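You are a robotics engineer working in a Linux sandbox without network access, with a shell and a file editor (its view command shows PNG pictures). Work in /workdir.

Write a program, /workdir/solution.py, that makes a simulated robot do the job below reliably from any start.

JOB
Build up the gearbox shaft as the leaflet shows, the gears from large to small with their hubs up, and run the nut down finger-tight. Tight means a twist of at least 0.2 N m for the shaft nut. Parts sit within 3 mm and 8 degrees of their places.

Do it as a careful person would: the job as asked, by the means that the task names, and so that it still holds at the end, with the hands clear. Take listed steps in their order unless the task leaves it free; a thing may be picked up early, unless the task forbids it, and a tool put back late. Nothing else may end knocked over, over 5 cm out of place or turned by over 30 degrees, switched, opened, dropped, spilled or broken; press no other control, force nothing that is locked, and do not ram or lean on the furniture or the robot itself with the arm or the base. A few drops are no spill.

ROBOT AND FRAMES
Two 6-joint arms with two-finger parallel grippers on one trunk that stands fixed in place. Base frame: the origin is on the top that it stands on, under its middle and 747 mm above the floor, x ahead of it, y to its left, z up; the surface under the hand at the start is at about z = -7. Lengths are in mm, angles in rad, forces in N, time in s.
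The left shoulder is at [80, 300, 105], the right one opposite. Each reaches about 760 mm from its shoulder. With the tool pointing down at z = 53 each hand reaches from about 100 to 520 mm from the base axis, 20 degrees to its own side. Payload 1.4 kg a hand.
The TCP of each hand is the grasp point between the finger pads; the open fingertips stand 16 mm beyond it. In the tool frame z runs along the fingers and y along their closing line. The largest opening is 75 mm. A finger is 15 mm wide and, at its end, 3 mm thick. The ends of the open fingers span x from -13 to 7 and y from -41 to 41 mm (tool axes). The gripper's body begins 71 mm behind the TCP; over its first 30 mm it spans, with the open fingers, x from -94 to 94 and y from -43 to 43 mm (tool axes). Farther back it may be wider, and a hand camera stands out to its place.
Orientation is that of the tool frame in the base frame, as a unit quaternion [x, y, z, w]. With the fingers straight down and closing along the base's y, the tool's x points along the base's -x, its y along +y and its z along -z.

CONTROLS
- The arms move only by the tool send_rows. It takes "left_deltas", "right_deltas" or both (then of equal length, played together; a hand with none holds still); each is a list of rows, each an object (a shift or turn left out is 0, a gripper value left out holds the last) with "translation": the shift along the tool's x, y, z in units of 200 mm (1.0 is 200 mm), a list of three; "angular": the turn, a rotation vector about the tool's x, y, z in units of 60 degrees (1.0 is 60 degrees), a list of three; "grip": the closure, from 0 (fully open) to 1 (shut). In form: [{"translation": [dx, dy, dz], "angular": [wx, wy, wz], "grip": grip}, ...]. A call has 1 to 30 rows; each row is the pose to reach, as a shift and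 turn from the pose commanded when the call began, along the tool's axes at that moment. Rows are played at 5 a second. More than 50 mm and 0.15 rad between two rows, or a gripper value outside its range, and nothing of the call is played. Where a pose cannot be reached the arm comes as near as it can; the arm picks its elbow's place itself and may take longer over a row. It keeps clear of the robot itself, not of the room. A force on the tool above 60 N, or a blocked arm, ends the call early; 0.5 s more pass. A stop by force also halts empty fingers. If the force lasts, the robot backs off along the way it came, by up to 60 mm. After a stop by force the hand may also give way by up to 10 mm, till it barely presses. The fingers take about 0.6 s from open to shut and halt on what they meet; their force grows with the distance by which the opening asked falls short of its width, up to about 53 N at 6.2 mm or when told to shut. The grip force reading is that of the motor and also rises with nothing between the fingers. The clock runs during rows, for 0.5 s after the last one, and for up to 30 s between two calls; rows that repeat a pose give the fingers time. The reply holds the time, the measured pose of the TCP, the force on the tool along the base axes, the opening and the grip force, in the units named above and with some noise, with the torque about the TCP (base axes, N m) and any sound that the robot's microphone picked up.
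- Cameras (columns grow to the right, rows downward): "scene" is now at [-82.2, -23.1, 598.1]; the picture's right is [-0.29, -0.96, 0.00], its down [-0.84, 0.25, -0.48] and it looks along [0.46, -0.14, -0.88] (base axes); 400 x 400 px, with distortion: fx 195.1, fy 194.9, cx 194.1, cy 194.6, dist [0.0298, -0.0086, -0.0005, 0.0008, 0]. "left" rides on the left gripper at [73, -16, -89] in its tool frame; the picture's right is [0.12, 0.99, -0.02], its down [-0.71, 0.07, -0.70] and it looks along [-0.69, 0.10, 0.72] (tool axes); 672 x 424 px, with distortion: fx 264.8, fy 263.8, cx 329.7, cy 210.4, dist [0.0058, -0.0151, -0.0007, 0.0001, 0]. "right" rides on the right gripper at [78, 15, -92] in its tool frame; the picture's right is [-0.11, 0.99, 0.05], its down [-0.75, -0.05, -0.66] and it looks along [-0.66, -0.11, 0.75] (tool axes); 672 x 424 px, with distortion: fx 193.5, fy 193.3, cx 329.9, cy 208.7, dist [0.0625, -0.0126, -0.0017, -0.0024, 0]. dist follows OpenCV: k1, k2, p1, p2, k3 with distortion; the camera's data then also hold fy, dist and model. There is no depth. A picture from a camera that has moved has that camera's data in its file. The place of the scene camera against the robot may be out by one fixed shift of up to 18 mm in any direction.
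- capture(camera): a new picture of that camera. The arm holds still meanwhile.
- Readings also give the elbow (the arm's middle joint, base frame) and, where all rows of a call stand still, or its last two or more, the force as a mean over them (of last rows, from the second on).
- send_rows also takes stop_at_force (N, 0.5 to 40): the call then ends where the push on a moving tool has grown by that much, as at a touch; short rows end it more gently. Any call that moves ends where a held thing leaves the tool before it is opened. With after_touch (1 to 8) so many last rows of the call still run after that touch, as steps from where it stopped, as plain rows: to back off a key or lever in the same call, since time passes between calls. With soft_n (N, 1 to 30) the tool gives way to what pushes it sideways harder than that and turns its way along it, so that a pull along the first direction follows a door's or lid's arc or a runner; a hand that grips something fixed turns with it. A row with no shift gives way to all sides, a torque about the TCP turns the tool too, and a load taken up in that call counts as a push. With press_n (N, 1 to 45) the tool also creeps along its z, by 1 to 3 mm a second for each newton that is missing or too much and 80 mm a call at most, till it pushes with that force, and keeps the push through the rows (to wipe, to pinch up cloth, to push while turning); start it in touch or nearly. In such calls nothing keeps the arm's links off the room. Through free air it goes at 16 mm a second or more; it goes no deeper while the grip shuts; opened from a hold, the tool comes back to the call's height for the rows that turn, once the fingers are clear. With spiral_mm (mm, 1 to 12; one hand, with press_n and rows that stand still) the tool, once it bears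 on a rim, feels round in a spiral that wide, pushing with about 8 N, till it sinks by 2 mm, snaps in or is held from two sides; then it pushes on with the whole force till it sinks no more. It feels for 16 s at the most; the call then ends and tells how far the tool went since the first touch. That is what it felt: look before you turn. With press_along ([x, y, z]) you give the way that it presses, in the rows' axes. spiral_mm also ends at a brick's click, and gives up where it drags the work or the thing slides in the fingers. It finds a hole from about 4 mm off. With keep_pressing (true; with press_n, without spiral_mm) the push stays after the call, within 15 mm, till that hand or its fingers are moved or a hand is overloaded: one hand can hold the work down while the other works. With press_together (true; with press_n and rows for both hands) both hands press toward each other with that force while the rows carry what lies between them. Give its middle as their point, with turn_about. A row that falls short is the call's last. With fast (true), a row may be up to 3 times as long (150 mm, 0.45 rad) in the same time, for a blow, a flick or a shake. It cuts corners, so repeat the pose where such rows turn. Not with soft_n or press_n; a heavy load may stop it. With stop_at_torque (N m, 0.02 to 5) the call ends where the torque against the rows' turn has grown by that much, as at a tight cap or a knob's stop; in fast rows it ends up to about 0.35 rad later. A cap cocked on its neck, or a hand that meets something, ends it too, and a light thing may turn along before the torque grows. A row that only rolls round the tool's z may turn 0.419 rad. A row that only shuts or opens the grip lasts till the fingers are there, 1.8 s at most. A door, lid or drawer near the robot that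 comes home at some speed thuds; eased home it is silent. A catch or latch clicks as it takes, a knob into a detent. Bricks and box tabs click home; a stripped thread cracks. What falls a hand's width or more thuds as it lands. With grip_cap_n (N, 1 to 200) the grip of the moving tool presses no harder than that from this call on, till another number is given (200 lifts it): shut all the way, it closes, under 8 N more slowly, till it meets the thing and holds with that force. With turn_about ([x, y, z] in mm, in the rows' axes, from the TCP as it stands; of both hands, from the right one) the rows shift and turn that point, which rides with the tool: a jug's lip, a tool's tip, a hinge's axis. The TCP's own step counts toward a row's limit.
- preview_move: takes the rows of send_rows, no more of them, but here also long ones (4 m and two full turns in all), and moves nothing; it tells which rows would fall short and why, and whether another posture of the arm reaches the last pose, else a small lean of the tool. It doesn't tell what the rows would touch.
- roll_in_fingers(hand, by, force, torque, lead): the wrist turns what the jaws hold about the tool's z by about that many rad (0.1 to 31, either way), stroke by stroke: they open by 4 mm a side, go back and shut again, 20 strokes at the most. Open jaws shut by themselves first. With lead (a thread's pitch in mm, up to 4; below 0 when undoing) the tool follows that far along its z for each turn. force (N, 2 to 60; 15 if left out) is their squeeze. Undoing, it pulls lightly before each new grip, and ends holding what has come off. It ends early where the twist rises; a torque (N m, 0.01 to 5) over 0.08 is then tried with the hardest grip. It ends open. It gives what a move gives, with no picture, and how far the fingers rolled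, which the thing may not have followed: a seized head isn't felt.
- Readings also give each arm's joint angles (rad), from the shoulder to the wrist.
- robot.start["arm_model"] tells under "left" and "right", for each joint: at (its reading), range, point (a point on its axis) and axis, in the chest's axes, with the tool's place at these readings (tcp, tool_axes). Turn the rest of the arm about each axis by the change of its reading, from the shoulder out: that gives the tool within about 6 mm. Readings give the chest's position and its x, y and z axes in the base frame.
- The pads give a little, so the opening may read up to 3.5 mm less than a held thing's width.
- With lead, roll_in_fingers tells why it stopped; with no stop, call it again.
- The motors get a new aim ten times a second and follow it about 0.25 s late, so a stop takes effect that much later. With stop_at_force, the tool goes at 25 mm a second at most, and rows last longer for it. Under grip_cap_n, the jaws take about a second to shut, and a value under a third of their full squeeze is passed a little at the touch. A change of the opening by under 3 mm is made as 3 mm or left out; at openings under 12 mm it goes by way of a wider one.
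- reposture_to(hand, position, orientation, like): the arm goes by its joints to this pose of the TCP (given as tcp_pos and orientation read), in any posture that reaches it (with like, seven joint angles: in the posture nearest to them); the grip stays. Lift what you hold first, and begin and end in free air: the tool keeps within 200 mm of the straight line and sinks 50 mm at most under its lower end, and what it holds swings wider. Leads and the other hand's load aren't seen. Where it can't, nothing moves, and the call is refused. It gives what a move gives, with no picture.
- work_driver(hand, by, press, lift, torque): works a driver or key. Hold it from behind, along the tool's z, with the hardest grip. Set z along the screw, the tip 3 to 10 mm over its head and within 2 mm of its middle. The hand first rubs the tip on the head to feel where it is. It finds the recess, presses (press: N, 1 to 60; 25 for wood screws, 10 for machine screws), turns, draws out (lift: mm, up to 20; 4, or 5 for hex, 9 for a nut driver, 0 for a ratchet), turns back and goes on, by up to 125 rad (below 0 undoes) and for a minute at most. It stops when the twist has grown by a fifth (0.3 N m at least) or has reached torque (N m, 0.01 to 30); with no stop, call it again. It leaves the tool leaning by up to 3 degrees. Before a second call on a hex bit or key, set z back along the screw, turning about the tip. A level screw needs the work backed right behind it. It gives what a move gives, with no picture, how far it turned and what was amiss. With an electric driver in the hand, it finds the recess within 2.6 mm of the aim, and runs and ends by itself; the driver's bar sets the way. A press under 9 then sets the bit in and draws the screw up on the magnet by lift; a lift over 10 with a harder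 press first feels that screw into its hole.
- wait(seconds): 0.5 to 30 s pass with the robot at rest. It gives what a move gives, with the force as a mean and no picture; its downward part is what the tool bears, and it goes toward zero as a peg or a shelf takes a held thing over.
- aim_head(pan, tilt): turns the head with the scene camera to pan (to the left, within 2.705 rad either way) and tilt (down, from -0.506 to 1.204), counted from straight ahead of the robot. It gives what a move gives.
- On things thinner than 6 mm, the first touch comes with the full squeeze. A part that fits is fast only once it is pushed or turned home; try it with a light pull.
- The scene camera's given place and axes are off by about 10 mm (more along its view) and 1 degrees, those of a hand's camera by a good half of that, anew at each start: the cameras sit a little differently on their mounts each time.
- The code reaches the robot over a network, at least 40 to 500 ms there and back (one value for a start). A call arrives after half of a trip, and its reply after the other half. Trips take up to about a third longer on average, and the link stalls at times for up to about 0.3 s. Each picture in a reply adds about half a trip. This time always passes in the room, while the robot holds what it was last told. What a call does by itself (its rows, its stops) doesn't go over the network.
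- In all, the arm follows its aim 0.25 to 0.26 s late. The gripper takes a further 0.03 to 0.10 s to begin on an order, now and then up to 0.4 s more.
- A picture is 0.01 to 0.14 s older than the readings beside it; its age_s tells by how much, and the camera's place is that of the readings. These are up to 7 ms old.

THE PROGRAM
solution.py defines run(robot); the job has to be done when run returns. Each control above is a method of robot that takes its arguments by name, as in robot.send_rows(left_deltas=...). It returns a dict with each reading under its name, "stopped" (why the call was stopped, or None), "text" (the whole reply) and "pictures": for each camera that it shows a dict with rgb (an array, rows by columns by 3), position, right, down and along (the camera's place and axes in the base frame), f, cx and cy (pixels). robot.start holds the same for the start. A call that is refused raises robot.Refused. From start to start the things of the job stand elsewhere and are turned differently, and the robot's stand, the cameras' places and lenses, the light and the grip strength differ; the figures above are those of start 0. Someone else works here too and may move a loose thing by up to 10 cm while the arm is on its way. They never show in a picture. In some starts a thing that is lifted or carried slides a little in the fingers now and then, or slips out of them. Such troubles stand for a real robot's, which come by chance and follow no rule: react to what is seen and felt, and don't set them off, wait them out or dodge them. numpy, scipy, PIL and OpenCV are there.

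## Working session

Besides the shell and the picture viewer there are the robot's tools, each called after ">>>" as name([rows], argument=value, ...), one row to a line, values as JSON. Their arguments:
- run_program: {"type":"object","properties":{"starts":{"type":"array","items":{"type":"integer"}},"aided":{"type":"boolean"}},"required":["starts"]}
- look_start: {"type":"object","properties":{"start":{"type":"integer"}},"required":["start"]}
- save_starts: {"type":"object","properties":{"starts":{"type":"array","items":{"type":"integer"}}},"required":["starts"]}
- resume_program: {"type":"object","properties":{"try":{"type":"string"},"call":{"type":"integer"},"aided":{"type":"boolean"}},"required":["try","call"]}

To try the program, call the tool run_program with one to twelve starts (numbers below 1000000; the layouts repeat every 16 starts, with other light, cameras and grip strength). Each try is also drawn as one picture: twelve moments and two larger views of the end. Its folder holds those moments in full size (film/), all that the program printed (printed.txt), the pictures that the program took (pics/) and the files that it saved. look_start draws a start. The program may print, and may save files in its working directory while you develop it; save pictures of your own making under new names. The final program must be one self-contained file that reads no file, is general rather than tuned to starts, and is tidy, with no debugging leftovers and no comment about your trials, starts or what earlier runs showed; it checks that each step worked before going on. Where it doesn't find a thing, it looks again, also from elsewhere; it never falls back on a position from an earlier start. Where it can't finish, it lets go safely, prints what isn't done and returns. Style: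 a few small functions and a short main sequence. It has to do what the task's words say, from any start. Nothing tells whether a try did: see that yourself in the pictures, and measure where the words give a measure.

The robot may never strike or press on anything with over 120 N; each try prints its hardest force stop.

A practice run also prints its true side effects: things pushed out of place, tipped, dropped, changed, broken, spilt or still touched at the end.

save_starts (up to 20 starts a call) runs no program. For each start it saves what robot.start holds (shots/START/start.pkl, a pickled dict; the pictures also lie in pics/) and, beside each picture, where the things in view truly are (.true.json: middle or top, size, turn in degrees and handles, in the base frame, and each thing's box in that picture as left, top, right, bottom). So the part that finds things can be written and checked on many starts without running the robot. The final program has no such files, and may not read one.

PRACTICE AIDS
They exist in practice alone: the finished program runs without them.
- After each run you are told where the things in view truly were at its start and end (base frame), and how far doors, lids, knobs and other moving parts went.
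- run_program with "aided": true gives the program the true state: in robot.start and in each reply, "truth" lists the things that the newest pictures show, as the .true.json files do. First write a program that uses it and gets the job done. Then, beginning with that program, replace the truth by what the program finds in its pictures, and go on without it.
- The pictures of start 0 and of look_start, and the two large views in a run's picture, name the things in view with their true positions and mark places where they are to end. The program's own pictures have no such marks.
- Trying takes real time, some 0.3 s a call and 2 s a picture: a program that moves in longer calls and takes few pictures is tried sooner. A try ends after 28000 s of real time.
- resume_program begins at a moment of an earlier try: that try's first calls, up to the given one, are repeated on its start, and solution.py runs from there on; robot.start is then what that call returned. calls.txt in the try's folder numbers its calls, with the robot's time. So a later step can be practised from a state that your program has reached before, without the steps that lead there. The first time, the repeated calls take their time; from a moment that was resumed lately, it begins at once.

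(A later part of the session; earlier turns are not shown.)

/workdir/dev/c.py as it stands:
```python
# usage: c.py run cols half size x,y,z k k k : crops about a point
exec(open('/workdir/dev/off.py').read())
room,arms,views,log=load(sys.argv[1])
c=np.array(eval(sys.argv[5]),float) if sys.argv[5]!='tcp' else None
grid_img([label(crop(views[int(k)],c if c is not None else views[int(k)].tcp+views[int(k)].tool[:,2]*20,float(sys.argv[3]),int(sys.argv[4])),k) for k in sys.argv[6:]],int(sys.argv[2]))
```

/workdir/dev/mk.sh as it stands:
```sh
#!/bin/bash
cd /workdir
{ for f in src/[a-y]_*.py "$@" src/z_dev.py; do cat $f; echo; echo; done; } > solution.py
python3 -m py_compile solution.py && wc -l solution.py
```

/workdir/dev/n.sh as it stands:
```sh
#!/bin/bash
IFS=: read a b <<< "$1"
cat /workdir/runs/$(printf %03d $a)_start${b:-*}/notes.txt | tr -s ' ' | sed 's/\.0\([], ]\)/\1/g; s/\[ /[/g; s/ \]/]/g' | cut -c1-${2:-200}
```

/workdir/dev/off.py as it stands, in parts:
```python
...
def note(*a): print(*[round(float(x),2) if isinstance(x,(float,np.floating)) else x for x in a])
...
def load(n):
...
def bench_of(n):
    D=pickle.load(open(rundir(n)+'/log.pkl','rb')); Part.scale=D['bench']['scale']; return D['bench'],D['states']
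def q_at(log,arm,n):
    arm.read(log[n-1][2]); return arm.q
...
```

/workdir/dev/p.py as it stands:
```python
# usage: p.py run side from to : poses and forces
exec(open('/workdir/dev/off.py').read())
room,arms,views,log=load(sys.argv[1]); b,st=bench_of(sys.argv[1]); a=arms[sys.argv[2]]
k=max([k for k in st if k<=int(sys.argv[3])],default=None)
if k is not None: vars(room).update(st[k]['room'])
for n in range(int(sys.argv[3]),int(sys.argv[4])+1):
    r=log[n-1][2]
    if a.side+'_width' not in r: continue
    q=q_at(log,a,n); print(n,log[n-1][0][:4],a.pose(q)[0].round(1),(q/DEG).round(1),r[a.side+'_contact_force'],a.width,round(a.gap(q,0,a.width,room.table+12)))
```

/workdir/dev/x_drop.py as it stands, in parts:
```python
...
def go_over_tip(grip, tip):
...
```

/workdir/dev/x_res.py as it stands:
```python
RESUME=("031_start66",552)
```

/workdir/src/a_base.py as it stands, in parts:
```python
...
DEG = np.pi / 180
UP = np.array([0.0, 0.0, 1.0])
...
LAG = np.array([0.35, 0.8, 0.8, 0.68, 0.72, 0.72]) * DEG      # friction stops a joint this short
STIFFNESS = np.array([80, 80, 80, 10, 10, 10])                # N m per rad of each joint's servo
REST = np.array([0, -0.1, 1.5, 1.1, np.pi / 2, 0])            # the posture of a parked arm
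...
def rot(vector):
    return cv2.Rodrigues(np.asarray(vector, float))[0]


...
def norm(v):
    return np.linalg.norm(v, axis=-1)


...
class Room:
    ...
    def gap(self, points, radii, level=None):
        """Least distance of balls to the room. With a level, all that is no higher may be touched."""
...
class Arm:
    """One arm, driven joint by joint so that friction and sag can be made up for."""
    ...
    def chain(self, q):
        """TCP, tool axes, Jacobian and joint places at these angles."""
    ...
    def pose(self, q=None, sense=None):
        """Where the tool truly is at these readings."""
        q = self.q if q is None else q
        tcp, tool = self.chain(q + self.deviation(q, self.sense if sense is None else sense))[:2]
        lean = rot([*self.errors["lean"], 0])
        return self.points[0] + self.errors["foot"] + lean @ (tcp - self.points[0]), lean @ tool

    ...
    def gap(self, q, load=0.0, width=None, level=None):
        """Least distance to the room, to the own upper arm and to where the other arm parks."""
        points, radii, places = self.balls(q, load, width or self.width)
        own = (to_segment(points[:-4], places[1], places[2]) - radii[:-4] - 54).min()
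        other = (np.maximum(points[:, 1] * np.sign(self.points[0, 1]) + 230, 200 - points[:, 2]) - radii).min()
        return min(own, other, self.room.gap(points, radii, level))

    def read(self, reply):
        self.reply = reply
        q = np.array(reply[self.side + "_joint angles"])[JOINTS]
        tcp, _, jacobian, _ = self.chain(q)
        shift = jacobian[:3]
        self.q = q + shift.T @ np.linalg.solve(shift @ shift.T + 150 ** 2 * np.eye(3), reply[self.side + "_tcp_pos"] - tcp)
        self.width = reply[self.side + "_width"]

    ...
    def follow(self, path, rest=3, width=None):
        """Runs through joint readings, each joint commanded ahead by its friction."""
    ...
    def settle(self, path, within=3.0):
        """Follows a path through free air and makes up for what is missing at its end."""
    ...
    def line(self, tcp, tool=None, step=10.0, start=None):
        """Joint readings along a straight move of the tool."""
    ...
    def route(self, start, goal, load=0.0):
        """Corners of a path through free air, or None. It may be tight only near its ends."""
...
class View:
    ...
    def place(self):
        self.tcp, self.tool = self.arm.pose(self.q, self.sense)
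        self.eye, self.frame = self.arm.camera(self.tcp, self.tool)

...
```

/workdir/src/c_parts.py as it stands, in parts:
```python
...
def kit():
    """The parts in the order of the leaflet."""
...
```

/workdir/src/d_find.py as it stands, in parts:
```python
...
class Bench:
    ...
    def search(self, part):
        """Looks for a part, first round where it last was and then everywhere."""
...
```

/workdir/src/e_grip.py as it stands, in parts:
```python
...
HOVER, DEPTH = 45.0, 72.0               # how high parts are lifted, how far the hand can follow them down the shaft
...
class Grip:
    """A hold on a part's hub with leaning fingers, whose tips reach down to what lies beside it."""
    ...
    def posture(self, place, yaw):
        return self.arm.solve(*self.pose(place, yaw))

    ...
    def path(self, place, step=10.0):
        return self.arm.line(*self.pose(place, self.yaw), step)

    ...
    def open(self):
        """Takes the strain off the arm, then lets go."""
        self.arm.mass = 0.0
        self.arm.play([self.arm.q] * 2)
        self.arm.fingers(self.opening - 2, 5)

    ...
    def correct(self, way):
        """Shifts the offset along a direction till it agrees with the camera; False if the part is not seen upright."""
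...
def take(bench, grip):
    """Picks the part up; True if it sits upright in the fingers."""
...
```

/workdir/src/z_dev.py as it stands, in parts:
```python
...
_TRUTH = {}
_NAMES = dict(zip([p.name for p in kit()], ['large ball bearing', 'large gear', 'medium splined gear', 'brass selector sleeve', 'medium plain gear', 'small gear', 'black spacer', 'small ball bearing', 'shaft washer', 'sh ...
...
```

```bash
cd /workdir && cat > dev/t31.py <<'EOF'
import glob,re
out=[]
for f in sorted(glob.glob('/workdir/runs/0[23]*/notes.txt')):
    s=open(f).read()
    for name,nxt in(('washer','===== nut'),('nut','stroke 0')):
        m=re.search(r'===== '+name+r'(.*?)'+nxt,s,re.S)
        if not m: continue
        t=m.group(1); h=re.findall(r'hover \d+ (\w)\w+ (\d+)',t); fs=re.findall(r'feel \S+ \S+ \[(.*?)\]',t)
        if fs and h: out.append((name,f"{f[14:17]}:{f[23:].split('/')[0]} {h[-1][0]}{h[-1][1]} n{len(fs)} {float(fs[0].split()[2]):.1f}"+(f">{float(fs[-1].split()[2]):.1f}" if len(fs)>1 else '')))
print('; '.join(o[1] for o in out if o[0]=='nut'))
print('washer', sum(o[0]=='washer' for o in out), '; '.join(o[1] for o in out if o[0]=='washer' and 'n1 ' not in o[1]))
EOF
python3 dev/t31.py
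cat > dev/x_star.py <<'EOF'
def sweep(grip, a, b):
    grip.arm.follow(grip.arm.line(*grip.pose(b, grip.yaw), STEP, grip.posture(a, grip.yaw)), rest=2)
    return grip.place()


def fetch(bench, grip, tip):
    global STEP
    take(bench, grip)
    go_over_tip(grip, tip)
    grip.correct(UP)
    H = rot(UP * grip.yaw)
    grip.arm.settle(grip.path(tip + UP * 7, 2), 1.5)
    t = _TRUTH[_NAMES[grip.part.name]]["centre"]
    w = np.mean([_TRUTH[_NAMES[p.name]]["centre"] for p in bench.parts[5:8]], 0)
    hole = np.r_[(grip.place() - t + w)[:2], tip[2]]
    note("hole", (hole - tip) @ H)
    R = np.random.default_rng(1)
    for press, STEP in ((3, 1), (5, 1), (2, 1), (3, 0.5)):
      for err in ((4, 0), (-4, 0), (0, 3), (3, -3), (-3, 2.5)):
        aim = hole + H[:, :2] @ err
        grip.arm.follow(grip.path(np.r_[grip.place()[:2], tip[2] + 9], 2))
        grip.arm.settle(grip.path(aim + UP * 7, 2), 1.5)
        grip.arm.follow(grip.path(aim - UP * 3, 1))
        first = grip.place()
        last, spans, zs = aim, [], []
        for angle in np.arange(9) * 65 * DEG:
            ends = []
            for side in (-7, 7):
                level = grip.place()[2] - press
                goal = np.r_[(aim + H @ rot(UP * angle) @ (side, 0, 0) - H[:, 0])[:2], level]
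                ends.append(sweep(grip, np.r_[last[:2], level], goal))
                last = goal
            spans.append(norm(ends[1] - ends[0]))
            zs.append(ends[1][2] - first[2])
            if len(spans) > 1 and max(spans[-2:]) < 4 or zs[-1] < -8:
                break
        t = np.array(_TRUTH[_NAMES[grip.part.name]]["centre"]) - w
        note(press, STEP, err, round(first[2] - tip[2], 1), "spans", np.round(spans, 1), "z", np.round(zs, 1), t.round())
    raise SystemExit


_run0 = run


def run(robot):
    try:
        _run0(robot)
    except SystemExit:
        pass
EOF
dev/mk.sh dev/x_res.py dev/x_star.py
```

```text
022:2 r20 n1 -2.8; 023:0 l32 n1 -4.6; 025:6 r20 n1 -3.2; 026:0 r26 n1 -4.9; 026:1 l20 n1 -6.5; 026:10 l20 n1 -5.3; 026:11 r20 n1 -4.3; 026:12 l32 n1 -3.2; 026:13 l26 n1 -4.2; 026:4 r20 n6 0.7>-4.5; 026:5 r20 n5 0.4>-4.5; 026:7 r20 n1 -5.0; 026:9 r20 n1 -3.4; 028:14 l26 n1 -6.1; 028:15 r20 n1 -5.7; 028:17 l20 n1 -6.5; 028:19 r20 n1 -6.4; 028:20 r20 n1 -3.4; 028:24 r20 n1 -5.1; 028:26 l20 n1 -3.9; 028:29 l26 n5 0.6>-4.6; 029:41 r26 n1 -2.8; 029:43 r26 n7 0.7>-4.1; 029:44 r32 n1 -2.7; 030:40 r20 n15 0.7>-6.0; 030:48 l32 n1 -4.5; 030:50 r20 n1 -2.3; 031:64 l32 n1 -3.6; 031:65 r32 n15 -0.6>-4.5; 031:66 l32 n12 1.7>-7.2; 031:67 l32 n5 2.2>-5.0; 031:68 r20 n1 -3.3; 031:70 r20 n1 -3.4; 031:71 r20 n8 2.8>-2.2; 031:72 r20 n5 1.4>-5.9; 031:73 r20 n1 -3.4; 031:74 l20 n1 -4.0; 031:75 r20 n1 -4.8; 032:66 l32 n12 1.5>-2.9
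washer 40 026:0 r20 n2 -2.3>-14.8; 026:1 r26 n11 -3.9>-9.6; 026:9 l20 n2 -0.2>-12.3; 030:40 r20 n5 1.1>-17.4
1530 solution.py
```

>>> resume_program(try="runs/031_start66", call=552, aided=true)

```text
start 66: the program ran to its end; ended at 2564 s after 529 calls; force stops 0; side effects: gs nut is still touched; picture: runs/033_start66/film.png
truly, at the start (base frame, mm): large ball bearing middle [117.0, -35.0, 5.0], turned -84.0 degrees; large gear middle [432.0, 218.0, 8.0], turned -47.0 degrees; medium splined gear middle [219.0, -21.0, 8.0], turned -143.0 degrees; brass selector sleeve middle [361.0, 57.0, 6.0], turned -5.0 degrees; medium plain gear middle [276.0, 192.0, 8.0], turned -69.0 degrees; small gear middle [408.0, -137.0, 8.0], turned 125.0 degrees; black spacer middle [214.0, -206.0, 5.0], turned 64.0 degrees; small ball bearing middle [371.0, -285.0, 4.0], turned 76.0 degrees; shaft washer middle [275.0, -96.0, 18.0], turned -90.0 degrees; toothed steel plate middle [410.0, 423.0, 18.0], turned -74.0 degrees; toothed steel plate middle [293.0, 422.0, 18.0], turned -90.0 degrees; clutch spring middle [408.0, 530.0, 24.0], turned -83.0 degrees; knurled spring nut middle [307.0, 533.0, 19.0], turned -104.0 degrees; clutch spring middle [362.0, 560.0, 24.0], turned -93.0 degrees; brass thrust button middle [459.0, 572.0, 12.0], turned -90.0 degrees; clutch spring middle [393.0, 593.0, 24.0], turned -91.0 degrees
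truly, at the end (base frame, mm): large gear middle [300.0, 8.0, 49.0], turned -85.0 degrees; medium splined gear middle [300.0, 8.0, 68.0], turned -150.0 degrees; medium plain gear middle [299.0, 9.0, 102.0], turned -93.0 degrees; small gear middle [300.0, 9.0, 121.0], turned 151.0 degrees; black spacer middle [299.0, 9.0, 137.0], turned 114.0 degrees; small ball bearing middle [299.0, 9.0, 149.0], turned 125.0 degrees; shaft washer middle [299.0, 8.0, 157.0], turned -81.0 degrees; shaft nut middle [294.0, 3.0, 193.0], turned 172.0 degrees; toothed steel plate middle [410.0, 423.0, 18.0], turned -74.0 degrees; toothed steel plate middle [293.0, 422.0, 18.0], turned -90.0 degrees; clutch spring middle [408.0, 530.0, 24.0], turned -83.0 degrees; clutch spring middle [362.0, 560.0, 24.0], turned -93.0 degrees; gear stack leaflet middle [632.0, 23.0, 125.0], turned -89.0 degrees; clutch spring middle [393.0, 593.0, 24.0], turned -91.0 degrees; knurled spring nut middle [243.0, 556.0, 19.0], turned -123.0 degrees; knurled spring nut middle [305.0, 589.0, 19.0], turned -99.0 degrees
Trying again: the left arm cannot reach that far.
```

```bash
cd /workdir && dev/n.sh 33:66 200
```

```text
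[0] resumed True /workdir/runs/033_start66
[2] ===== nut
[20] hover 0 left 32 10.59 11.54 [0.34 -0.64] -9.03 0.42 T[223, 59, 3] y158 t0
[23] shut [-1.17 1.72 -0.32] [1.41 -3.55 -0.24] -0.93 T[225, 55, 3] y158 t1
[24] sight 1 [0.33 0.54 -0.03] 0.43 -0.93 T[225, 55, 3] y158 t1
[24] correct 0.25
[29] sight 2 [3.1 0.25 -0.36] 0.57 -0.93 T[305, 8, 192] y-169 t1
[29] correct 0.86
[31] hole [-4.11 0.2 0.]
[41] 3 1 ( 4 0 ) 1.7 spans [4.2 1.2 1.1] z [-3.7 -3.4 -3.3] [-0. 0. 40.]
[50] 3 1 ( -4 0 ) 1.6 spans [8.5 1.1 0.8] z [-3.4 -3. -3.2] [-0. 0. 40.]
[57] 3 1 ( 0 3 ) 1.6 spans [3.1 3.1] z [-0.6 -2.8] [-0. 0. 40.]
[79] 3 1 ( 3 -3 ) 2.2 spans [9.4 10.8 9.2 9. 7.8 9. 9.6 9.6 9.6] z [-0.8 -0.3 -0.2 -0. -0.8 -0.5 -0.7 -0.1 -0.2] [-0. -4. 43.]
[99] 3 1 ( -3 2.5 ) 1.7 spans [5.9 3.2 5.8 10.2 6.9 6.6 1.1 1.7] z [-0.5 -0.5 0. 0.2 -1.2 -3.4 -3.7 -2.8] [-0. 0. 40.]
[122] 5 1 ( 4 0 ) 2.2 spans [6.9 8.9 6.7 8.7 6.9 8.2 7.9 8.2 9.6] z [-0.7 -0.2 -0.1 -0.2 -0.6 -0.6 -0.6 -0. -0.2] [3. 0. 43.]
[131] 5 1 ( -4 0 ) 1.8 spans [2.5 1.1] z [-3.3 -3.] [-0. 0. 40.]
[141] 5 1 ( 0 3 ) -0.2 spans [0.8 1.5] z [-0.7 -0.3] [-0. 0. 40.]
[152] TROUBLE the left arm cannot reach that far T[307, 0, 273] y-169 t4
[176] hover 3 right 20 -5 17.78 [3.95 -4.88] 0.03 0.48 T[208, 43, 3] y152 t0
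[179] shut [-1.19 -1.26 0.57] [0.11 -1.15 0.49] -0.93 T[210, 42, 3] y153 t0
[180] sight 4 [2.47 0.41 -1.53] 0.52 -0.93 T[210, 42, 3] y153 t0
[180] correct 0.14
[184] sight 5 [1.14 0.13 -2.07] 0.46 -0.93 T[300, 7, 193] y172 t0
[184] correct -1.29
[188] hole [0.43 -0.39 0.]
[210] 3 1 ( 4 0 ) 0.7 spans [5.4 4.8 5.7 5.9 6. 5.1 1.5 1.2] z [0.1 0.1 0.3 0. -0.4 -3. -3.1 -3.1] [-0. 0. 40.]
[233] 3 1 ( -4 0 ) 0.7 spans [7.9 9.9 8.5 8.7 10.9 10.6 8. 9.4 10.] z [2. 0.5 0.2 0.1 2.2 2.4 1.6 0.1 -0.1] [-1. -8. 43.]
[241] 3 1 ( 0 3 ) 0.6 spans [2.5 1.2] z [-0.2 -3.3] [-0. 0. 40.]
[264] 3 1 ( 3 -3 ) 1.6 spans [9.6 11.4 11.4 11.2 10. 13. 11.6 10.4 13.3] z [3.9 0. 0.5 1.1 3. 2.5 2.8 2.1 0.7] [-0. -4. 44.]
[285] 3 1 ( -3 2.5 ) 1 spans [7.8 9.2 11.1 10.8 9.5 11.9 9.5 11.3 10.6] z [3.9 0.2 0.5 1.2 2.5 3.1 1.7 1.4 0.5] [-6. -8. 43.]
[296] 5 1 ( 4 0 ) 0.7 spans [4.1 1.2 1.] z [0.3 0.3 0.7] [3. 6. 44.]
[319] 5 1 ( -4 0 ) 0.7 spans [5.3 2.4 4.3 3.8 8. 6.7 6.6 5.3 2.4] z [-0.2 0.2 -0. -0.2 0.2 0.3 0. -0. -2.7] [-0. 0. 40.]
[329] 5 1 ( 0 3 ) 0.7 spans [3.5 2.7] z [-0. 0.2] [-1. 5. 43.]
[340] 5 1 ( 3 -3 ) 0.5 spans [4.2 3.3 3.2] z [0. 0.3 0.4] [7. 5. 43.]
[352] 5 1 ( -3 2.5 ) 1.1 spans [3.8 6.6 2.7 1.1] z [-0.1 -0.3 -3.4 -3.6] [-0. 0. 40.]
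[365] 2 1 ( 4 0 ) 0.7 spans [3.4 5. 3.9 3.4] z [-0.2 -0.1 0.2 -0.1] [3. 6. 43.]
[389] 2 1 ( -4 0 ) 1.1 spans [10.1 11.6 10.4 11.6 10.6 10.8 11.1 9.8 12.2] z [4. 1.2 1.8 4.8 7.3 8.4 9.7 11.5 12.8] [-5. -11. 56.]
[399] 2 1 ( 0 3 ) 0.6 spans [3.5 1.1] z [-3. -3.] [-0. 0. 40.]
[415] 2 1 ( 3 -3 ) 0.7 spans [2.5 6.8 4.5 5.6 2.8 0.7] z [-0.1 0.3 0.2 0.2 -0.5 -3.2] [-0. 0. 40.]
[438] 2 1 ( -3 2.5 ) 1 spans [8.5 10.9 9.2 10.4 11.1 11.2 13. 7.9 12.8] z [3.4 1.3 3. 3.4 7. 7.3 9.2 8.9 9.8] [-7. -12. 52.]
[450] 3 0.5 ( 4 0 ) 1 spans [4.2 1.1 0.5] z [-3. -3.1 -3.4] [-0. 0. 40.]
[478] 3 0.5 ( -4 0 ) 1 spans [9.8 10.1 10.1 12.8 9. 14.3 11.7 11.2 13.9] z [3.7 0.3 2.1 2.3 7.6 8.3 8.8 10. 11.2] [-3. -12. 54.]
[489] 3 0.5 ( 0 3 ) 0.7 spans [3. 2.8] z [-0.1 -3.2] [-0. 0. 40.]
[498] 3 0.5 ( 3 -3 ) 0.6 spans [1.6 1.1] z [-0. 0.2] [3. -1. 43.]
[526] 3 0.5 ( -3 2.5 ) 0.9 spans [9. 10. 11.8 10.8 9.5 12.7 11.7 9.8 12.6] z [3.7 0.1 1.5 2.8 7.6 10.1 11.5 13.2 14.5] [-5. -6. 57.]
[526] cpu 13.72 views 6
```

```bash
cd /workdir && cat > dev/t32.py <<'EOF'
exec(open('/workdir/dev/off.py').read())
import re
rows=[]
def vec(s): return np.array([float(x) for x in s.split()])
for d in sorted(glob.glob('/workdir/runs/02[5-9]*')+glob.glob('/workdir/runs/03[01]*')):
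    s=open(d+'/notes.txt').read()
    m=re.search(r'===== nut(.*?)stroke 0',s,re.S)
    if not m or 'tight' not in s: continue
    t=m.group(1); t=t[t.rfind('] hover')-6:]
    D=pickle.load(open(d+'/log.pkl','rb')); log=D['log']
    h=re.search(r'hover \d+ (\w+) (\S+) \S+ \S+ \[(.*?)\]',t); side=h.group(1)
    a=Arm.__new__(Arm); vars(a).update(D['arms'][side])
    def H(n):
        tool=a.pose(q_at(log,a,n))[1]; return rot(UP*np.arctan2(-tool[0,1],tool[1,1]))
    sh=re.search(r'\[(\d+)\] shut \[(.*?)\] \[(.*?)\]',t); H1=H(int(sh.group(1)))
    si=[vec(x) for x in re.findall(r'sight \d+ \[(.*?)\]',t)]; c=[float(x) for x in re.findall(r'correct (\S+)',t)]
    rd=re.findall(r'\[(\d+)\] ready \[(.*?)\]',t)[-1]; fl=re.findall(r'\[(\d+)\] feel',t)[-1]
    def P(n):
        tcp,tool=a.pose(q_at(log,a,n)); return tcp+tool@(0,0,14)
    hole=(vec(rd[1])+P(int(fl))-P(int(rd[0])))@H(int(fl))
    rows.append([float(h.group(2)),(np.r_[vec(h.group(3)),0]@H1)[0],(vec(sh.group(2))@H1)[0],(vec(sh.group(3))@H1)[0],vec(sh.group(3))[2],c[0],c[1],si[0][0],si[1][0],si[1][1]+si[0][1],*hole])
R=np.array(rows); np.set_printoptions(precision=1,linewidth=150)
print('lean hoverx down shut shutz c1 c2 s1x s2x sy | hole xyz'); print('\n'.join(' '.join(f'{x:.1f}' for x in r) for r in R))
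print(R.mean(0),R.std(0))
np.set_printoptions(precision=2)
for cols in ([5],[5,6],[2,3,5],[2,3,5,6],[1,2,3,4,5,6],[1,2,3,4,5,6,7,8]):
    A=np.c_[R[:,cols],np.ones(len(R))]; w=np.linalg.lstsq(A,R[:,10],rcond=None)[0]; print(cols,w,(A@w-R[:,10]).std())
print(np.corrcoef(R[:,9],R[:,11])[0,1])
EOF
python3 dev/t32.py
```

```text
Traceback (most recent call last):
  File "/workdir/dev/t32.py", line 11, in <module>
    h=re.search(r'hover \d+ (\w+) (\S+) \S+ \S+ \[(.*?)\]',t); side=h.group(1)
                                                                    ^^^^^^^
AttributeError: 'NoneType' object has no attribute 'group'
```

```bash
cd /workdir && sed -i 's/02\[5-9\]/02[6-9]/; s/,t); side=h.group(1)/,t)\n    if not h: continue\n    side=h.group(1)/' dev/t32.py && python3 dev/t32.py
```

```text
Traceback (most recent call last):
  File "/workdir/dev/t32.py", line 23, in <module>
    rows.append([float(h.group(2)),(np.r_[vec(h.group(3)),0]@H1)[0],(vec(sh.group(2))@H1)[0],(vec(sh.group(3))@H1)[0],vec(sh.group(3))[2],c[0],c[1],si[0][0],si[1][0],si[1][1]+si[0][1],*hole])
                                                                                                                                          ~^^^
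IndexError: list index out of range
```

```bash
cd /workdir && sed -i 's/^    rd=re.findall/    if len(c)<2: continue\n    rd=re.findall/' dev/t32.py && python3 dev/t32.py
```

```text
lean hoverx down shut shutz c1 c2 s1x s2x sy | hole xyz
20.0 -0.1 -1.8 -1.0 2.2 1.9 0.2 2.8 1.2 0.3 0.7 -1.4 -6.5
20.0 -0.2 -1.5 -0.6 1.1 -0.1 0.1 1.9 0.1 0.3 -0.9 0.6 -5.1
26.0 -0.5 -0.5 0.1 0.4 -0.5 0.0 1.9 1.5 -0.1 -1.9 0.3 -2.9
26.0 0.9 0.8 5.2 0.6 2.6 0.3 3.5 2.3 -0.5 -0.3 1.0 -3.9
32.0 0.6 -1.1 0.9 1.3 0.2 0.3 1.8 1.2 -0.2 -1.4 0.7 -2.7
20.0 -1.0 -1.4 -0.6 0.4 0.1 -0.1 1.6 1.3 -0.6 -0.8 0.7 -6.0
20.0 -0.3 -0.8 -0.1 0.8 0.4 -0.0 1.3 1.1 -0.6 0.5 0.6 -2.6
32.0 -1.4 -2.6 2.8 0.6 5.8 0.1 3.4 2.2 0.3 -0.8 1.3 -4.5
32.0 -3.2 1.3 1.6 -0.6 -1.3 0.1 1.3 1.7 -0.2 -4.2 0.7 -5.0
20.0 -2.2 -1.5 -0.9 0.4 -0.3 -0.9 2.1 1.6 1.0 -0.9 0.1 -5.2
20.0 0.0 -2.2 -1.8 0.8 0.1 0.4 2.7 0.5 0.9 0.7 1.6 -4.8
[24.4 -0.7 -1.   0.5  0.7  0.8  0.1  2.2  1.3  0.1 -0.8  0.6 -4.5] [5.2 1.2 1.1 1.9 0.7 1.9 0.3 0.7 0.6 0.5 1.3 0.7 1.2]
[5] [ 0.26 -1.06] 1.2275585965794744
[5, 6] [ 0.25  0.08 -1.06] 1.2272664244330942
[2, 3, 5] [ 0.16 -0.55  0.6  -0.89] 0.9842171670585548
[2, 3, 5, 6] [ 0.11 -0.54  0.55  0.52 -0.96] 0.9708175108955571
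[1, 2, 3, 4, 5, 6] [ 1.21  1.18 -1.22 -0.67  1.18 -1.52  1.41] 0.4162770895902876
[1, 2, 3, 4, 5, 6, 7, 8] [ 1.16  1.33 -1.23 -0.73  1.22 -1.8   0.31 -0.44  1.46] 0.3759617245844127
-0.02696212273329181
```

```bash
cd /workdir && sed -i "s/t=t\[t.rfind('\] hover')-6:\]/t=t[t.rfind('] hover'):]/" dev/t32.py && python3 dev/t32.py
```

```text
lean hoverx down shut shutz c1 c2 s1x s2x sy | hole xyz
26.0 0.3 1.0 2.7 0.5 1.0 0.2 3.3 1.0 0.5 -1.4 -0.4 -6.2
20.0 -0.6 -0.4 0.1 0.2 -0.2 0.3 1.9 0.7 0.5 -0.4 -0.4 -5.7
20.0 2.2 0.5 3.2 2.2 2.1 0.6 2.2 1.3 1.0 -0.4 -0.5 -6.5
20.0 -0.1 -1.8 -1.0 2.2 1.9 0.2 2.8 1.2 0.3 0.7 -1.4 -6.5
20.0 0.6 0.0 0.2 1.7 0.6 0.2 2.3 1.2 0.2 0.6 -1.1 -3.5
20.0 -0.2 -1.5 -0.6 1.1 -0.1 0.1 1.9 0.1 0.3 -0.9 0.6 -5.1
20.0 -0.4 -1.1 -0.8 0.3 0.5 0.3 1.7 1.4 0.4 -0.4 -0.9 -4.1
26.0 0.2 -1.0 2.2 0.9 2.0 0.2 3.1 1.8 0.2 -1.7 1.1 -4.0
26.0 -0.5 -0.5 0.1 0.4 -0.5 0.0 1.9 1.5 -0.1 -1.9 0.3 -2.9
26.0 0.9 0.8 5.2 0.6 2.6 0.3 3.5 2.3 -0.5 -0.3 1.0 -3.9
32.0 0.6 -1.1 0.9 1.3 0.2 0.3 1.8 1.2 -0.2 -1.4 0.7 -2.7
20.0 -1.0 -1.4 -0.6 0.4 0.1 -0.1 1.6 1.3 -0.6 -0.8 0.7 -6.0
32.0 0.3 -2.0 1.1 0.6 2.6 0.5 3.1 1.1 0.5 1.1 0.6 -4.8
20.0 -0.3 -0.8 -0.1 0.8 0.4 -0.0 1.3 1.1 -0.6 0.5 0.6 -2.6
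32.0 -0.3 -0.8 3.3 1.2 3.0 0.8 3.9 1.6 0.1 -1.3 0.2 -3.7
32.0 -1.4 -2.6 2.8 0.6 5.8 0.1 3.4 2.2 0.3 -0.8 1.3 -4.5
32.0 -3.2 1.3 1.6 -0.6 -1.3 0.1 1.3 1.7 -0.2 -4.2 0.7 -5.0
20.0 -0.2 -0.8 -0.6 0.6 -0.6 0.4 2.5 1.4 0.7 -0.2 -0.6 -3.4
20.0 0.0 -0.8 0.1 -0.6 2.5 0.2 3.7 1.9 0.1 -0.3 -1.2 -3.7
20.0 -1.0 -0.4 -0.1 -0.2 -1.6 0.5 2.2 1.0 0.9 -2.0 0.5 -2.7
20.0 -2.2 -1.5 -0.9 0.4 -0.3 -0.9 2.1 1.6 1.0 -0.9 0.1 -5.2
20.0 -0.5 -2.4 -1.2 0.2 0.4 0.1 1.8 0.7 -0.3 -0.3 0.4 -3.4
20.0 -0.6 -1.7 -1.1 0.8 0.6 0.4 3.1 1.1 0.3 -0.4 -1.2 -4.0
20.0 0.0 -2.2 -1.8 0.8 0.1 0.4 2.7 0.5 0.9 0.7 1.6 -4.8
[23.5 -0.3 -0.9  0.6  0.7  0.9  0.2  2.5  1.3  0.2 -0.7  0.1 -4.4] [4.9 1.  1.  1.7 0.7 1.6 0.3 0.8 0.5 0.5 1.1 0.8 1.2]
[5] [ 0.22 -0.88] 1.0405864974336128
[5, 6] [ 0.21  0.05 -0.89] 1.0404989954736248
[2, 3, 5] [ 0.29 -0.6   0.63 -0.64] 0.8344591901377387
[2, 3, 5, 6] [ 0.28 -0.62  0.61  0.56 -0.75] 0.8193211901946044
[1, 2, 3, 4, 5, 6] [ 0.67  0.09 -0.52  0.05  0.43 -0.49 -0.4 ] 0.5713876969422566
[1, 2, 3, 4, 5, 6, 7, 8] [ 0.65  0.12 -0.51  0.03  0.46 -0.58  0.04 -0.2  -0.23] 0.5675636664505256
-0.20460250106014155
```

```bash
cd /workdir && python3 dev/p.py 33:66 right 364 374 | cut -c1-120; python3 dev/p.py 33:66 right 497 506 | cut -c1-120; python3 - <<'EOF'
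import pickle,glob,numpy as np
for d in sorted(glob.glob('/workdir/runs/031_*')):
    S=pickle.load(open(d+'/log.pkl','rb'))['settle']
    print(d[-2:],[ (sum(k==i for k,_ in S), round(float(np.sqrt(np.mean([e@e for k,e in S if k==i] or [0]))),1)) for i in range(4)])
EOF
```

```text
364 send [306.3   8.9 192.6] [ 51.1  22.2  61.8  77.8  78.6 -32.3] [-3.9, -5.5, -4.5] 17.1 3
365 send [309.    4.4 192.8] [ 49.8  20.7  64.   76.3  77.2 -33.4] [2.4, 5.7, 6.0] 17.1 3
366 send [309.    5.3 200. ] [ 50.2  23.1  58.6  80.5  77.9 -33.1] [-4.2, -5.9, -5.8] 17.1 10
367 send [306.8  -1.8 191.3] [ 49.8  21.7  62.5  79.2  78.  -33.3] [4.4, 6.3, 3.9] 17.1 1
368 send [305.2  -2.6 197.2] [ 49.9  20.7  62.7  79.1  77.8 -33.7] [3.6, 5.5, 3.6] 17.1 7
369 send [305.   -3.  197.2] [ 49.8  20.7  62.7  79.2  77.8 -33.7] [4.2, 5.5, 3.9] 17.1 7
370 send [304.4  -5.5 198.4] [ 49.8  20.4  62.7  79.6  78.1 -33.8] [-0.3, 2.0, -1.2] 17.1 8
371 send [303.9  -5.  193.5] [ 49.8  19.4  65.4  77.5  77.8 -33.8] [2.5, 5.8, 5.8] 17.1 4
372 send [302.9 -11.8 193.7] [ 49.2  17.8  67.5  76.9  77.5 -34.3] [4.3, 5.8, 5.1] 17.1 5
373 send [303.5  -1.7 197. ] [ 50.1  20.   63.7  78.2  77.8 -33.2] [-3.3, -5.6, -4.6] 17.1 7
374 send [309.1  -9.  198. ] [ 48.9  20.1  63.3  79.1  77.8 -34.6] [2.0, 4.0, 2.2] 17.1 8
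497 send [308.9  -1.8 193. ] [ 49.2  21.1  63.2  78.2  77.  -34.1] [2.6, 4.9, 6.7] 17.1 3
498 send [306.4   0.2 193.1] [ 50.3  20.6  63.8  77.6  78.6 -33.1] [4.8, 2.0, 5.7] 17.1 3
499 send [305.6  -1.3 200.1] [ 50.   20.9  61.8  79.4  78.  -33.5] [-5.6, -4.5, -4.2] 17.1 10
500 send [301.9  -4.9 193.4] [ 50.   20.7  63.5  79.4  77.9 -33.4] [4.0, 6.2, 3.8] 17.1 3
501 send [301.9  -4.7 193.8] [ 50.   20.6  63.5  79.4  77.8 -33.3] [-0.9, 0.2, -2.9] 17.1 4
502 send [302.1  -5.2 197.1] [ 49.9  20.2  63.3  79.4  77.8 -33.3] [-1.0, 0.3, -3.0] 17.1 7
503 send [303.4  -3.2 201.2] [ 50.   20.2  62.4  79.4  77.8 -33.3] [-0.5, 1.3, -2.1] 17.1 11
504 send [303.8  -2.  193.2] [ 50.   19.3  65.7  76.6  77.7 -33.3] [3.1, 3.9, 3.1] 17.1 3
505 send [304.1  -5.5 193. ] [ 49.6  18.   67.6  75.5  77.6 -33.7] [5.4, 5.4, 4.0] 17.1 3
506 send [304.3   3.3 196.4] [ 50.4  19.9  64.2  76.8  77.7 -33.2] [-3.3, -3.2, -2.8] 17.1 7
64 [(69, 3.8), (26, 2.9), (16, 2.3), (7, 3.3)]
65 [(70, 2.7), (28, 2.1), (7, 2.0), (3, 1.1)]
66 [(84, 3.1), (42, 2.4), (20, 2.4), (12, 2.1)]
67 [(63, 2.3), (22, 2.1), (8, 2.1), (4, 1.9)]
68 [(68, 2.0), (18, 1.8), (3, 2.0), (0, 0.0)]
69 [(0, 0.0), (0, 0.0), (0, 0.0), (0, 0.0)]
70 [(75, 1.7), (15, 2.0), (3, 2.9), (1, 2.3)]
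71 [(75, 1.8), (7, 2.4), (3, 1.3), (0, 0.0)]
72 [(68, 2.1), (22, 1.8), (4, 1.7), (1, 1.8)]
73 [(71, 2.0), (26, 1.9), (10, 2.0), (5, 1.7)]
74 [(66, 2.5), (21, 2.1), (9, 1.7), (2, 2.0)]
75 [(70, 2.2), (19, 1.8), (6, 1.5), (2, 1.8)]
```

```bash
cd /workdir && cat > dev/t33.py <<'EOF'
exec(open('/workdir/dev/off.py').read())
for d in sorted(glob.glob('/workdir/runs/031_*'))[:8]:
    D=pickle.load(open(d+'/log.pkl','rb')); log=D['log']
    for side in ('left','right'):
        a=Arm.__new__(Arm); vars(a).update(D['arms'][side]); T=[];S=[]
        for v in D['views'][:52]:
            if v['side']!=side: continue
            r=log[v['n']-2][2]; J=a.chain(v['q'])[2].copy(); J[:3]/=1000
            T.append(-J.T@np.r_[r[side+'_contact_force'],r[side+'_ft_torque']]/STIFFNESS/DEG); S.append(v['sense'])
        T,S=np.array(T),np.array(S)
        p=np.array([[np.median(T[S[:,j]==s,j]) for j in range(6)] for s in (1,-1)])
        print(d[-2:],side[0],'lag',(p[0]-p[1])/2,'off',p.mean(0))
print(LAG/DEG)
EOF
python3 dev/t33.py
```

```text
64 l lag [ 0.22 -0.24  1.04 -1.84  0.02  0.34] off [ 0.03 -0.17 -0.2  -1.25 -0.11  0.05]
64 r lag [ 0.17 -0.27  0.94 -0.72  0.1   0.36] off [-0.04 -0.06 -0.27 -1.77  0.67 -0.1 ]
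65 l lag [ 0.19 -0.06  0.78 -0.5   0.04  0.52] off [-0.05 -0.04 -0.22 -0.63 -0.14  0.17]
65 r lag [ 0.11 -0.15  0.85 -1.36 -0.33  0.43] off [-0.06  0.04 -0.2   1.75 -0.18  0.06]
66 l lag [ 0.09 -0.26  1.06 -3.74  0.19  0.09] off [ 0.01 -0.08 -0.32 -1.22 -0.33 -0.14]
66 r lag [ 0.15 -0.27  0.98 -2.19  0.12  0.38] off [ 0.01 -0.08 -0.24 -2.14 -0.15  0.11]
67 l lag [ 0.1  -0.24  1.28 -2.7   0.1   0.81] off [ 0.04 -0.03 -0.31 -0.59 -0.54  0.44]
67 r lag [ 0.15 -0.28  0.88 -1.53 -0.13  0.55] off [ 0.01 -0.11 -0.37 -1.72 -0.12  0.  ]
68 l lag [ 0.02 -0.32  1.03 -2.46  0.26  0.43] off [ 0.05 -0.13 -0.16 -1.85 -0.5   0.  ]
68 r lag [ 0.18 -0.29  0.92 -1.33  0.19  0.83] off [ 0.   -0.12 -0.23 -1.96 -0.22  0.19]
69 l lag [ 0.13 -0.17  0.88  0.46  0.09  0.43] off [-0.01  0.01 -0.16 -0.74 -0.79  0.13]
69 r lag [ 0.15 -0.23  0.87 -1.46  0.42  0.2 ] off [-0.06 -0.05 -0.16  0.41  0.2  -0.2 ]
70 l lag [ 0.2  -0.26  0.9  -0.64  0.11  0.43] off [-0.    0.03 -0.35 -0.71 -0.08 -0.05]
70 r lag [ 0.21 -0.23  0.83 -1.51  0.09  0.3 ] off [-0.01 -0.01 -0.26 -0.92  0.46 -0.13]
71 l lag [ 0.13 -0.3   1.06 -2.59  0.34  0.6 ] off [ 0.03 -0.11 -0.21 -3.29 -0.21 -0.32]
71 r lag [ 0.19 -0.17  0.8  -1.56 -0.13  0.1 ] off [-0.02  0.03 -0.23 -0.26 -0.47  0.03]
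[0.35 0.8  0.8  0.68 0.72 0.72]
```

```bash
cd /workdir && sed -n 8,11p runs/031_start66/calls.txt | cut -c1-300; ls runs/031_start66; python3 - <<'EOF'
import pickle
D=pickle.load(open('/workdir/runs/031_start66/log.pkl','rb'))
print([l for l in D['log'][7][2]['text'].split('\n') if not l.startswith('right')], list(D['log'][7][2]))
EOF
```

```text
8 22.9 s send_rows
9 23.7 s reposture_to
10 26.5 s send_rows
11 26.6 s capture
calls.txt
film
film.png
log.pkl
notes.txt
pics
printed.txt
solution.py
['clock: 22.9', 'left_tcp_pos: [391.6, 299.9, 248.8]', 'left_orientation: [0.001, 0.95, 0.002, 0.313]', 'left_contact_force: [-0.2, 1.1, 2.8]', 'left_mean force: [-0.03, 0.8, 1.95]', 'left_ft_torque: [-0.07, 0.09, -0.08]', 'left_width: 75.0', 'left_gripper_force: 0.1', 'left_joint angles: [0.002, -0.105, 0.0, 1.504, 1.103, 1.574, -0.002]', 'left_elbow: [52.9, 299.9, 368.1]', 'chest position: [-0.2, -0.1, 105.0]', 'chest axes: [[1.0, 0.0, 0.0], [0.0, 1.0, 0.0], [0.0, 0.0, 1.0]]', 'head pan, tilt: [0.061, 1.035]'] ['stopped', 'text', 'clock', 'left_tcp_pos', 'left_orientation', 'left_contact_force', 'left_mean force', 'left_ft_torque', 'left_width', 'left_gripper_force', 'left_joint angles', 'left_elbow', 'right_tcp_pos', 'right_orientation', 'right_contact_force', 'right_mean force', 'right_ft_torque', 'right_width', 'right_gripper_force', 'right_joint angles', 'right_elbow', "right joints allow a turn about the tool's z of", 'chest position', 'chest axes', 'head pan, tilt']
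```

```bash
cd /workdir && dev/n.sh 31:72 150 | sed -n '/===== washer/,/===== nut/p'; dev/n.sh 31:67 400 | grep -B4 -A2 "REPLY.*out of reach"
```

```text
[504] ===== washer
[532] hover 110 right 26 0 12.8 [-0.8 -0.38] 0 0.52 
[537] shut [0.04 0.76 -5.95] [0.1 0.65 -5.78] -1.42 
[538] sight 111 [-2.83 0.18 -6.25] 0.31 -1.42 
[538] correct -14.45
[539] TROUBLE the washer sits askew in the fingers 
[569] hover 112 left 20 0 17.2 [1.16 1.36] 0 0.44 
[572] shut [-0.2 0.5 0.54] [0.08 -1.44 0.93] -1.72 
[573] sight 113 [0.98 0.36 0.29] 0.42 -1.72 
[573] correct 1.43
[578] sight 114 [2.23 0.11 -1.45] 0.33 -1.72 
[578] correct 0.05
[580] ready [0.05 0.32 7.09] 
[582] feel 14 2.5 [-0.39 0.38 -13.32] 
[589] seat [115, 116] [(-1.2, 0.32), (2.3, 0.3)] 
[589] ===== nut
[589] feel 14 2.5 [0.3 -0.16 -13.56] 
[596] seat [104, 105] [(-0, 0.34), (0.7, 0.34)] 
[596] ===== nut
[604] hover 106 left 32 -41.75 10.86 [1.51 0.7] 4.15 0.59 
[607] REPLY send_rows ['clock: 1072.1', "left hand out of reach, approached as far as the arm can: row 8 (row 8: the arm would meet the robot's body; short by 6 mm and 0 rad)", "left joints allow a turn about the tool's z of: [0, -0.175]"]
[608] TROUBLE the left arm stopped: out of reach 
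[630] search nut 130 8 
```

```bash
cd /workdir && dev/n.sh 31:72 150 | sed -n '/===== nut/,$p' | head -8; dev/n.sh 31:72 150 | grep "located nut"; cat > dev/t34.py <<'EOF'
exec(open('/workdir/dev/off.py').read())
room,arms,views,log=load('31:72'); b,st=bench_of('31:72'); a=arms['left']; vars(room).update(st[589]['room'])
part=kit()[-1]; place,spin=st[589]['places'][-1]; q0=q_at(log,a,589)
Grip.allowed=lambda *a:True
for lean in (20,26,32,14,8):
    g=Grip(a,part,lean*DEG); p=room.posts.pop('nut'); m=g.aim(place,spin); room.posts['nut']=p
    if m is None: continue
    q=g.posture(place+UP*HOVER,g.yaw); print(lean,m,(q/DEG).round(),a.gap(q),a.gap(q,0,g.opening),a.width,bool(a.route(q0,q)),bool(a.route(q,REST)))
EOF
python3 dev/t34.py; python3 dev/c.py 31:72 3 32 330 tcp 111 113 114
```

```text
[589] ===== nut
[600] TROUBLE no free way for the left arm 
[611] TROUBLE no free way for the left arm 
[622] TROUBLE no free way for the left arm 
[633] TROUBLE no free way for the left arm 
[756] relay nut [137.98 -190.11 -1.23] [180. -160. -1.23]
[758] hover 117 right 8 -40 16.26 [-0.41 -0.31] 0.88 0.43 
[761] shut [-0.55 -1.17 0.04] [-0.15 -0.12 -0.12] 1.42 
[117] located nut 0.9 [137.98 -190.11 -1.64] -0.41 0 0.51 Traceback (most recent call last):
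  File "/workdir/dev/t34.py", line 3, in <module>
    part=kit()[-1]; place,spin=st[589]['places'][-1]; q0=q_at(log,a,589)
                                                         ~~~~^^^^^^^^^^^
  File "<string>", line 69, in q_at
  File "/workdir/src/a_base.py", line 204, in read
    q = np.array(reply[self.side + "_joint angles"])[JOINTS]
                 ~~~~~^^^^^^^^^^^^^^^^^^^^^^^^^^^^^
KeyError: 'left_joint angles'
```

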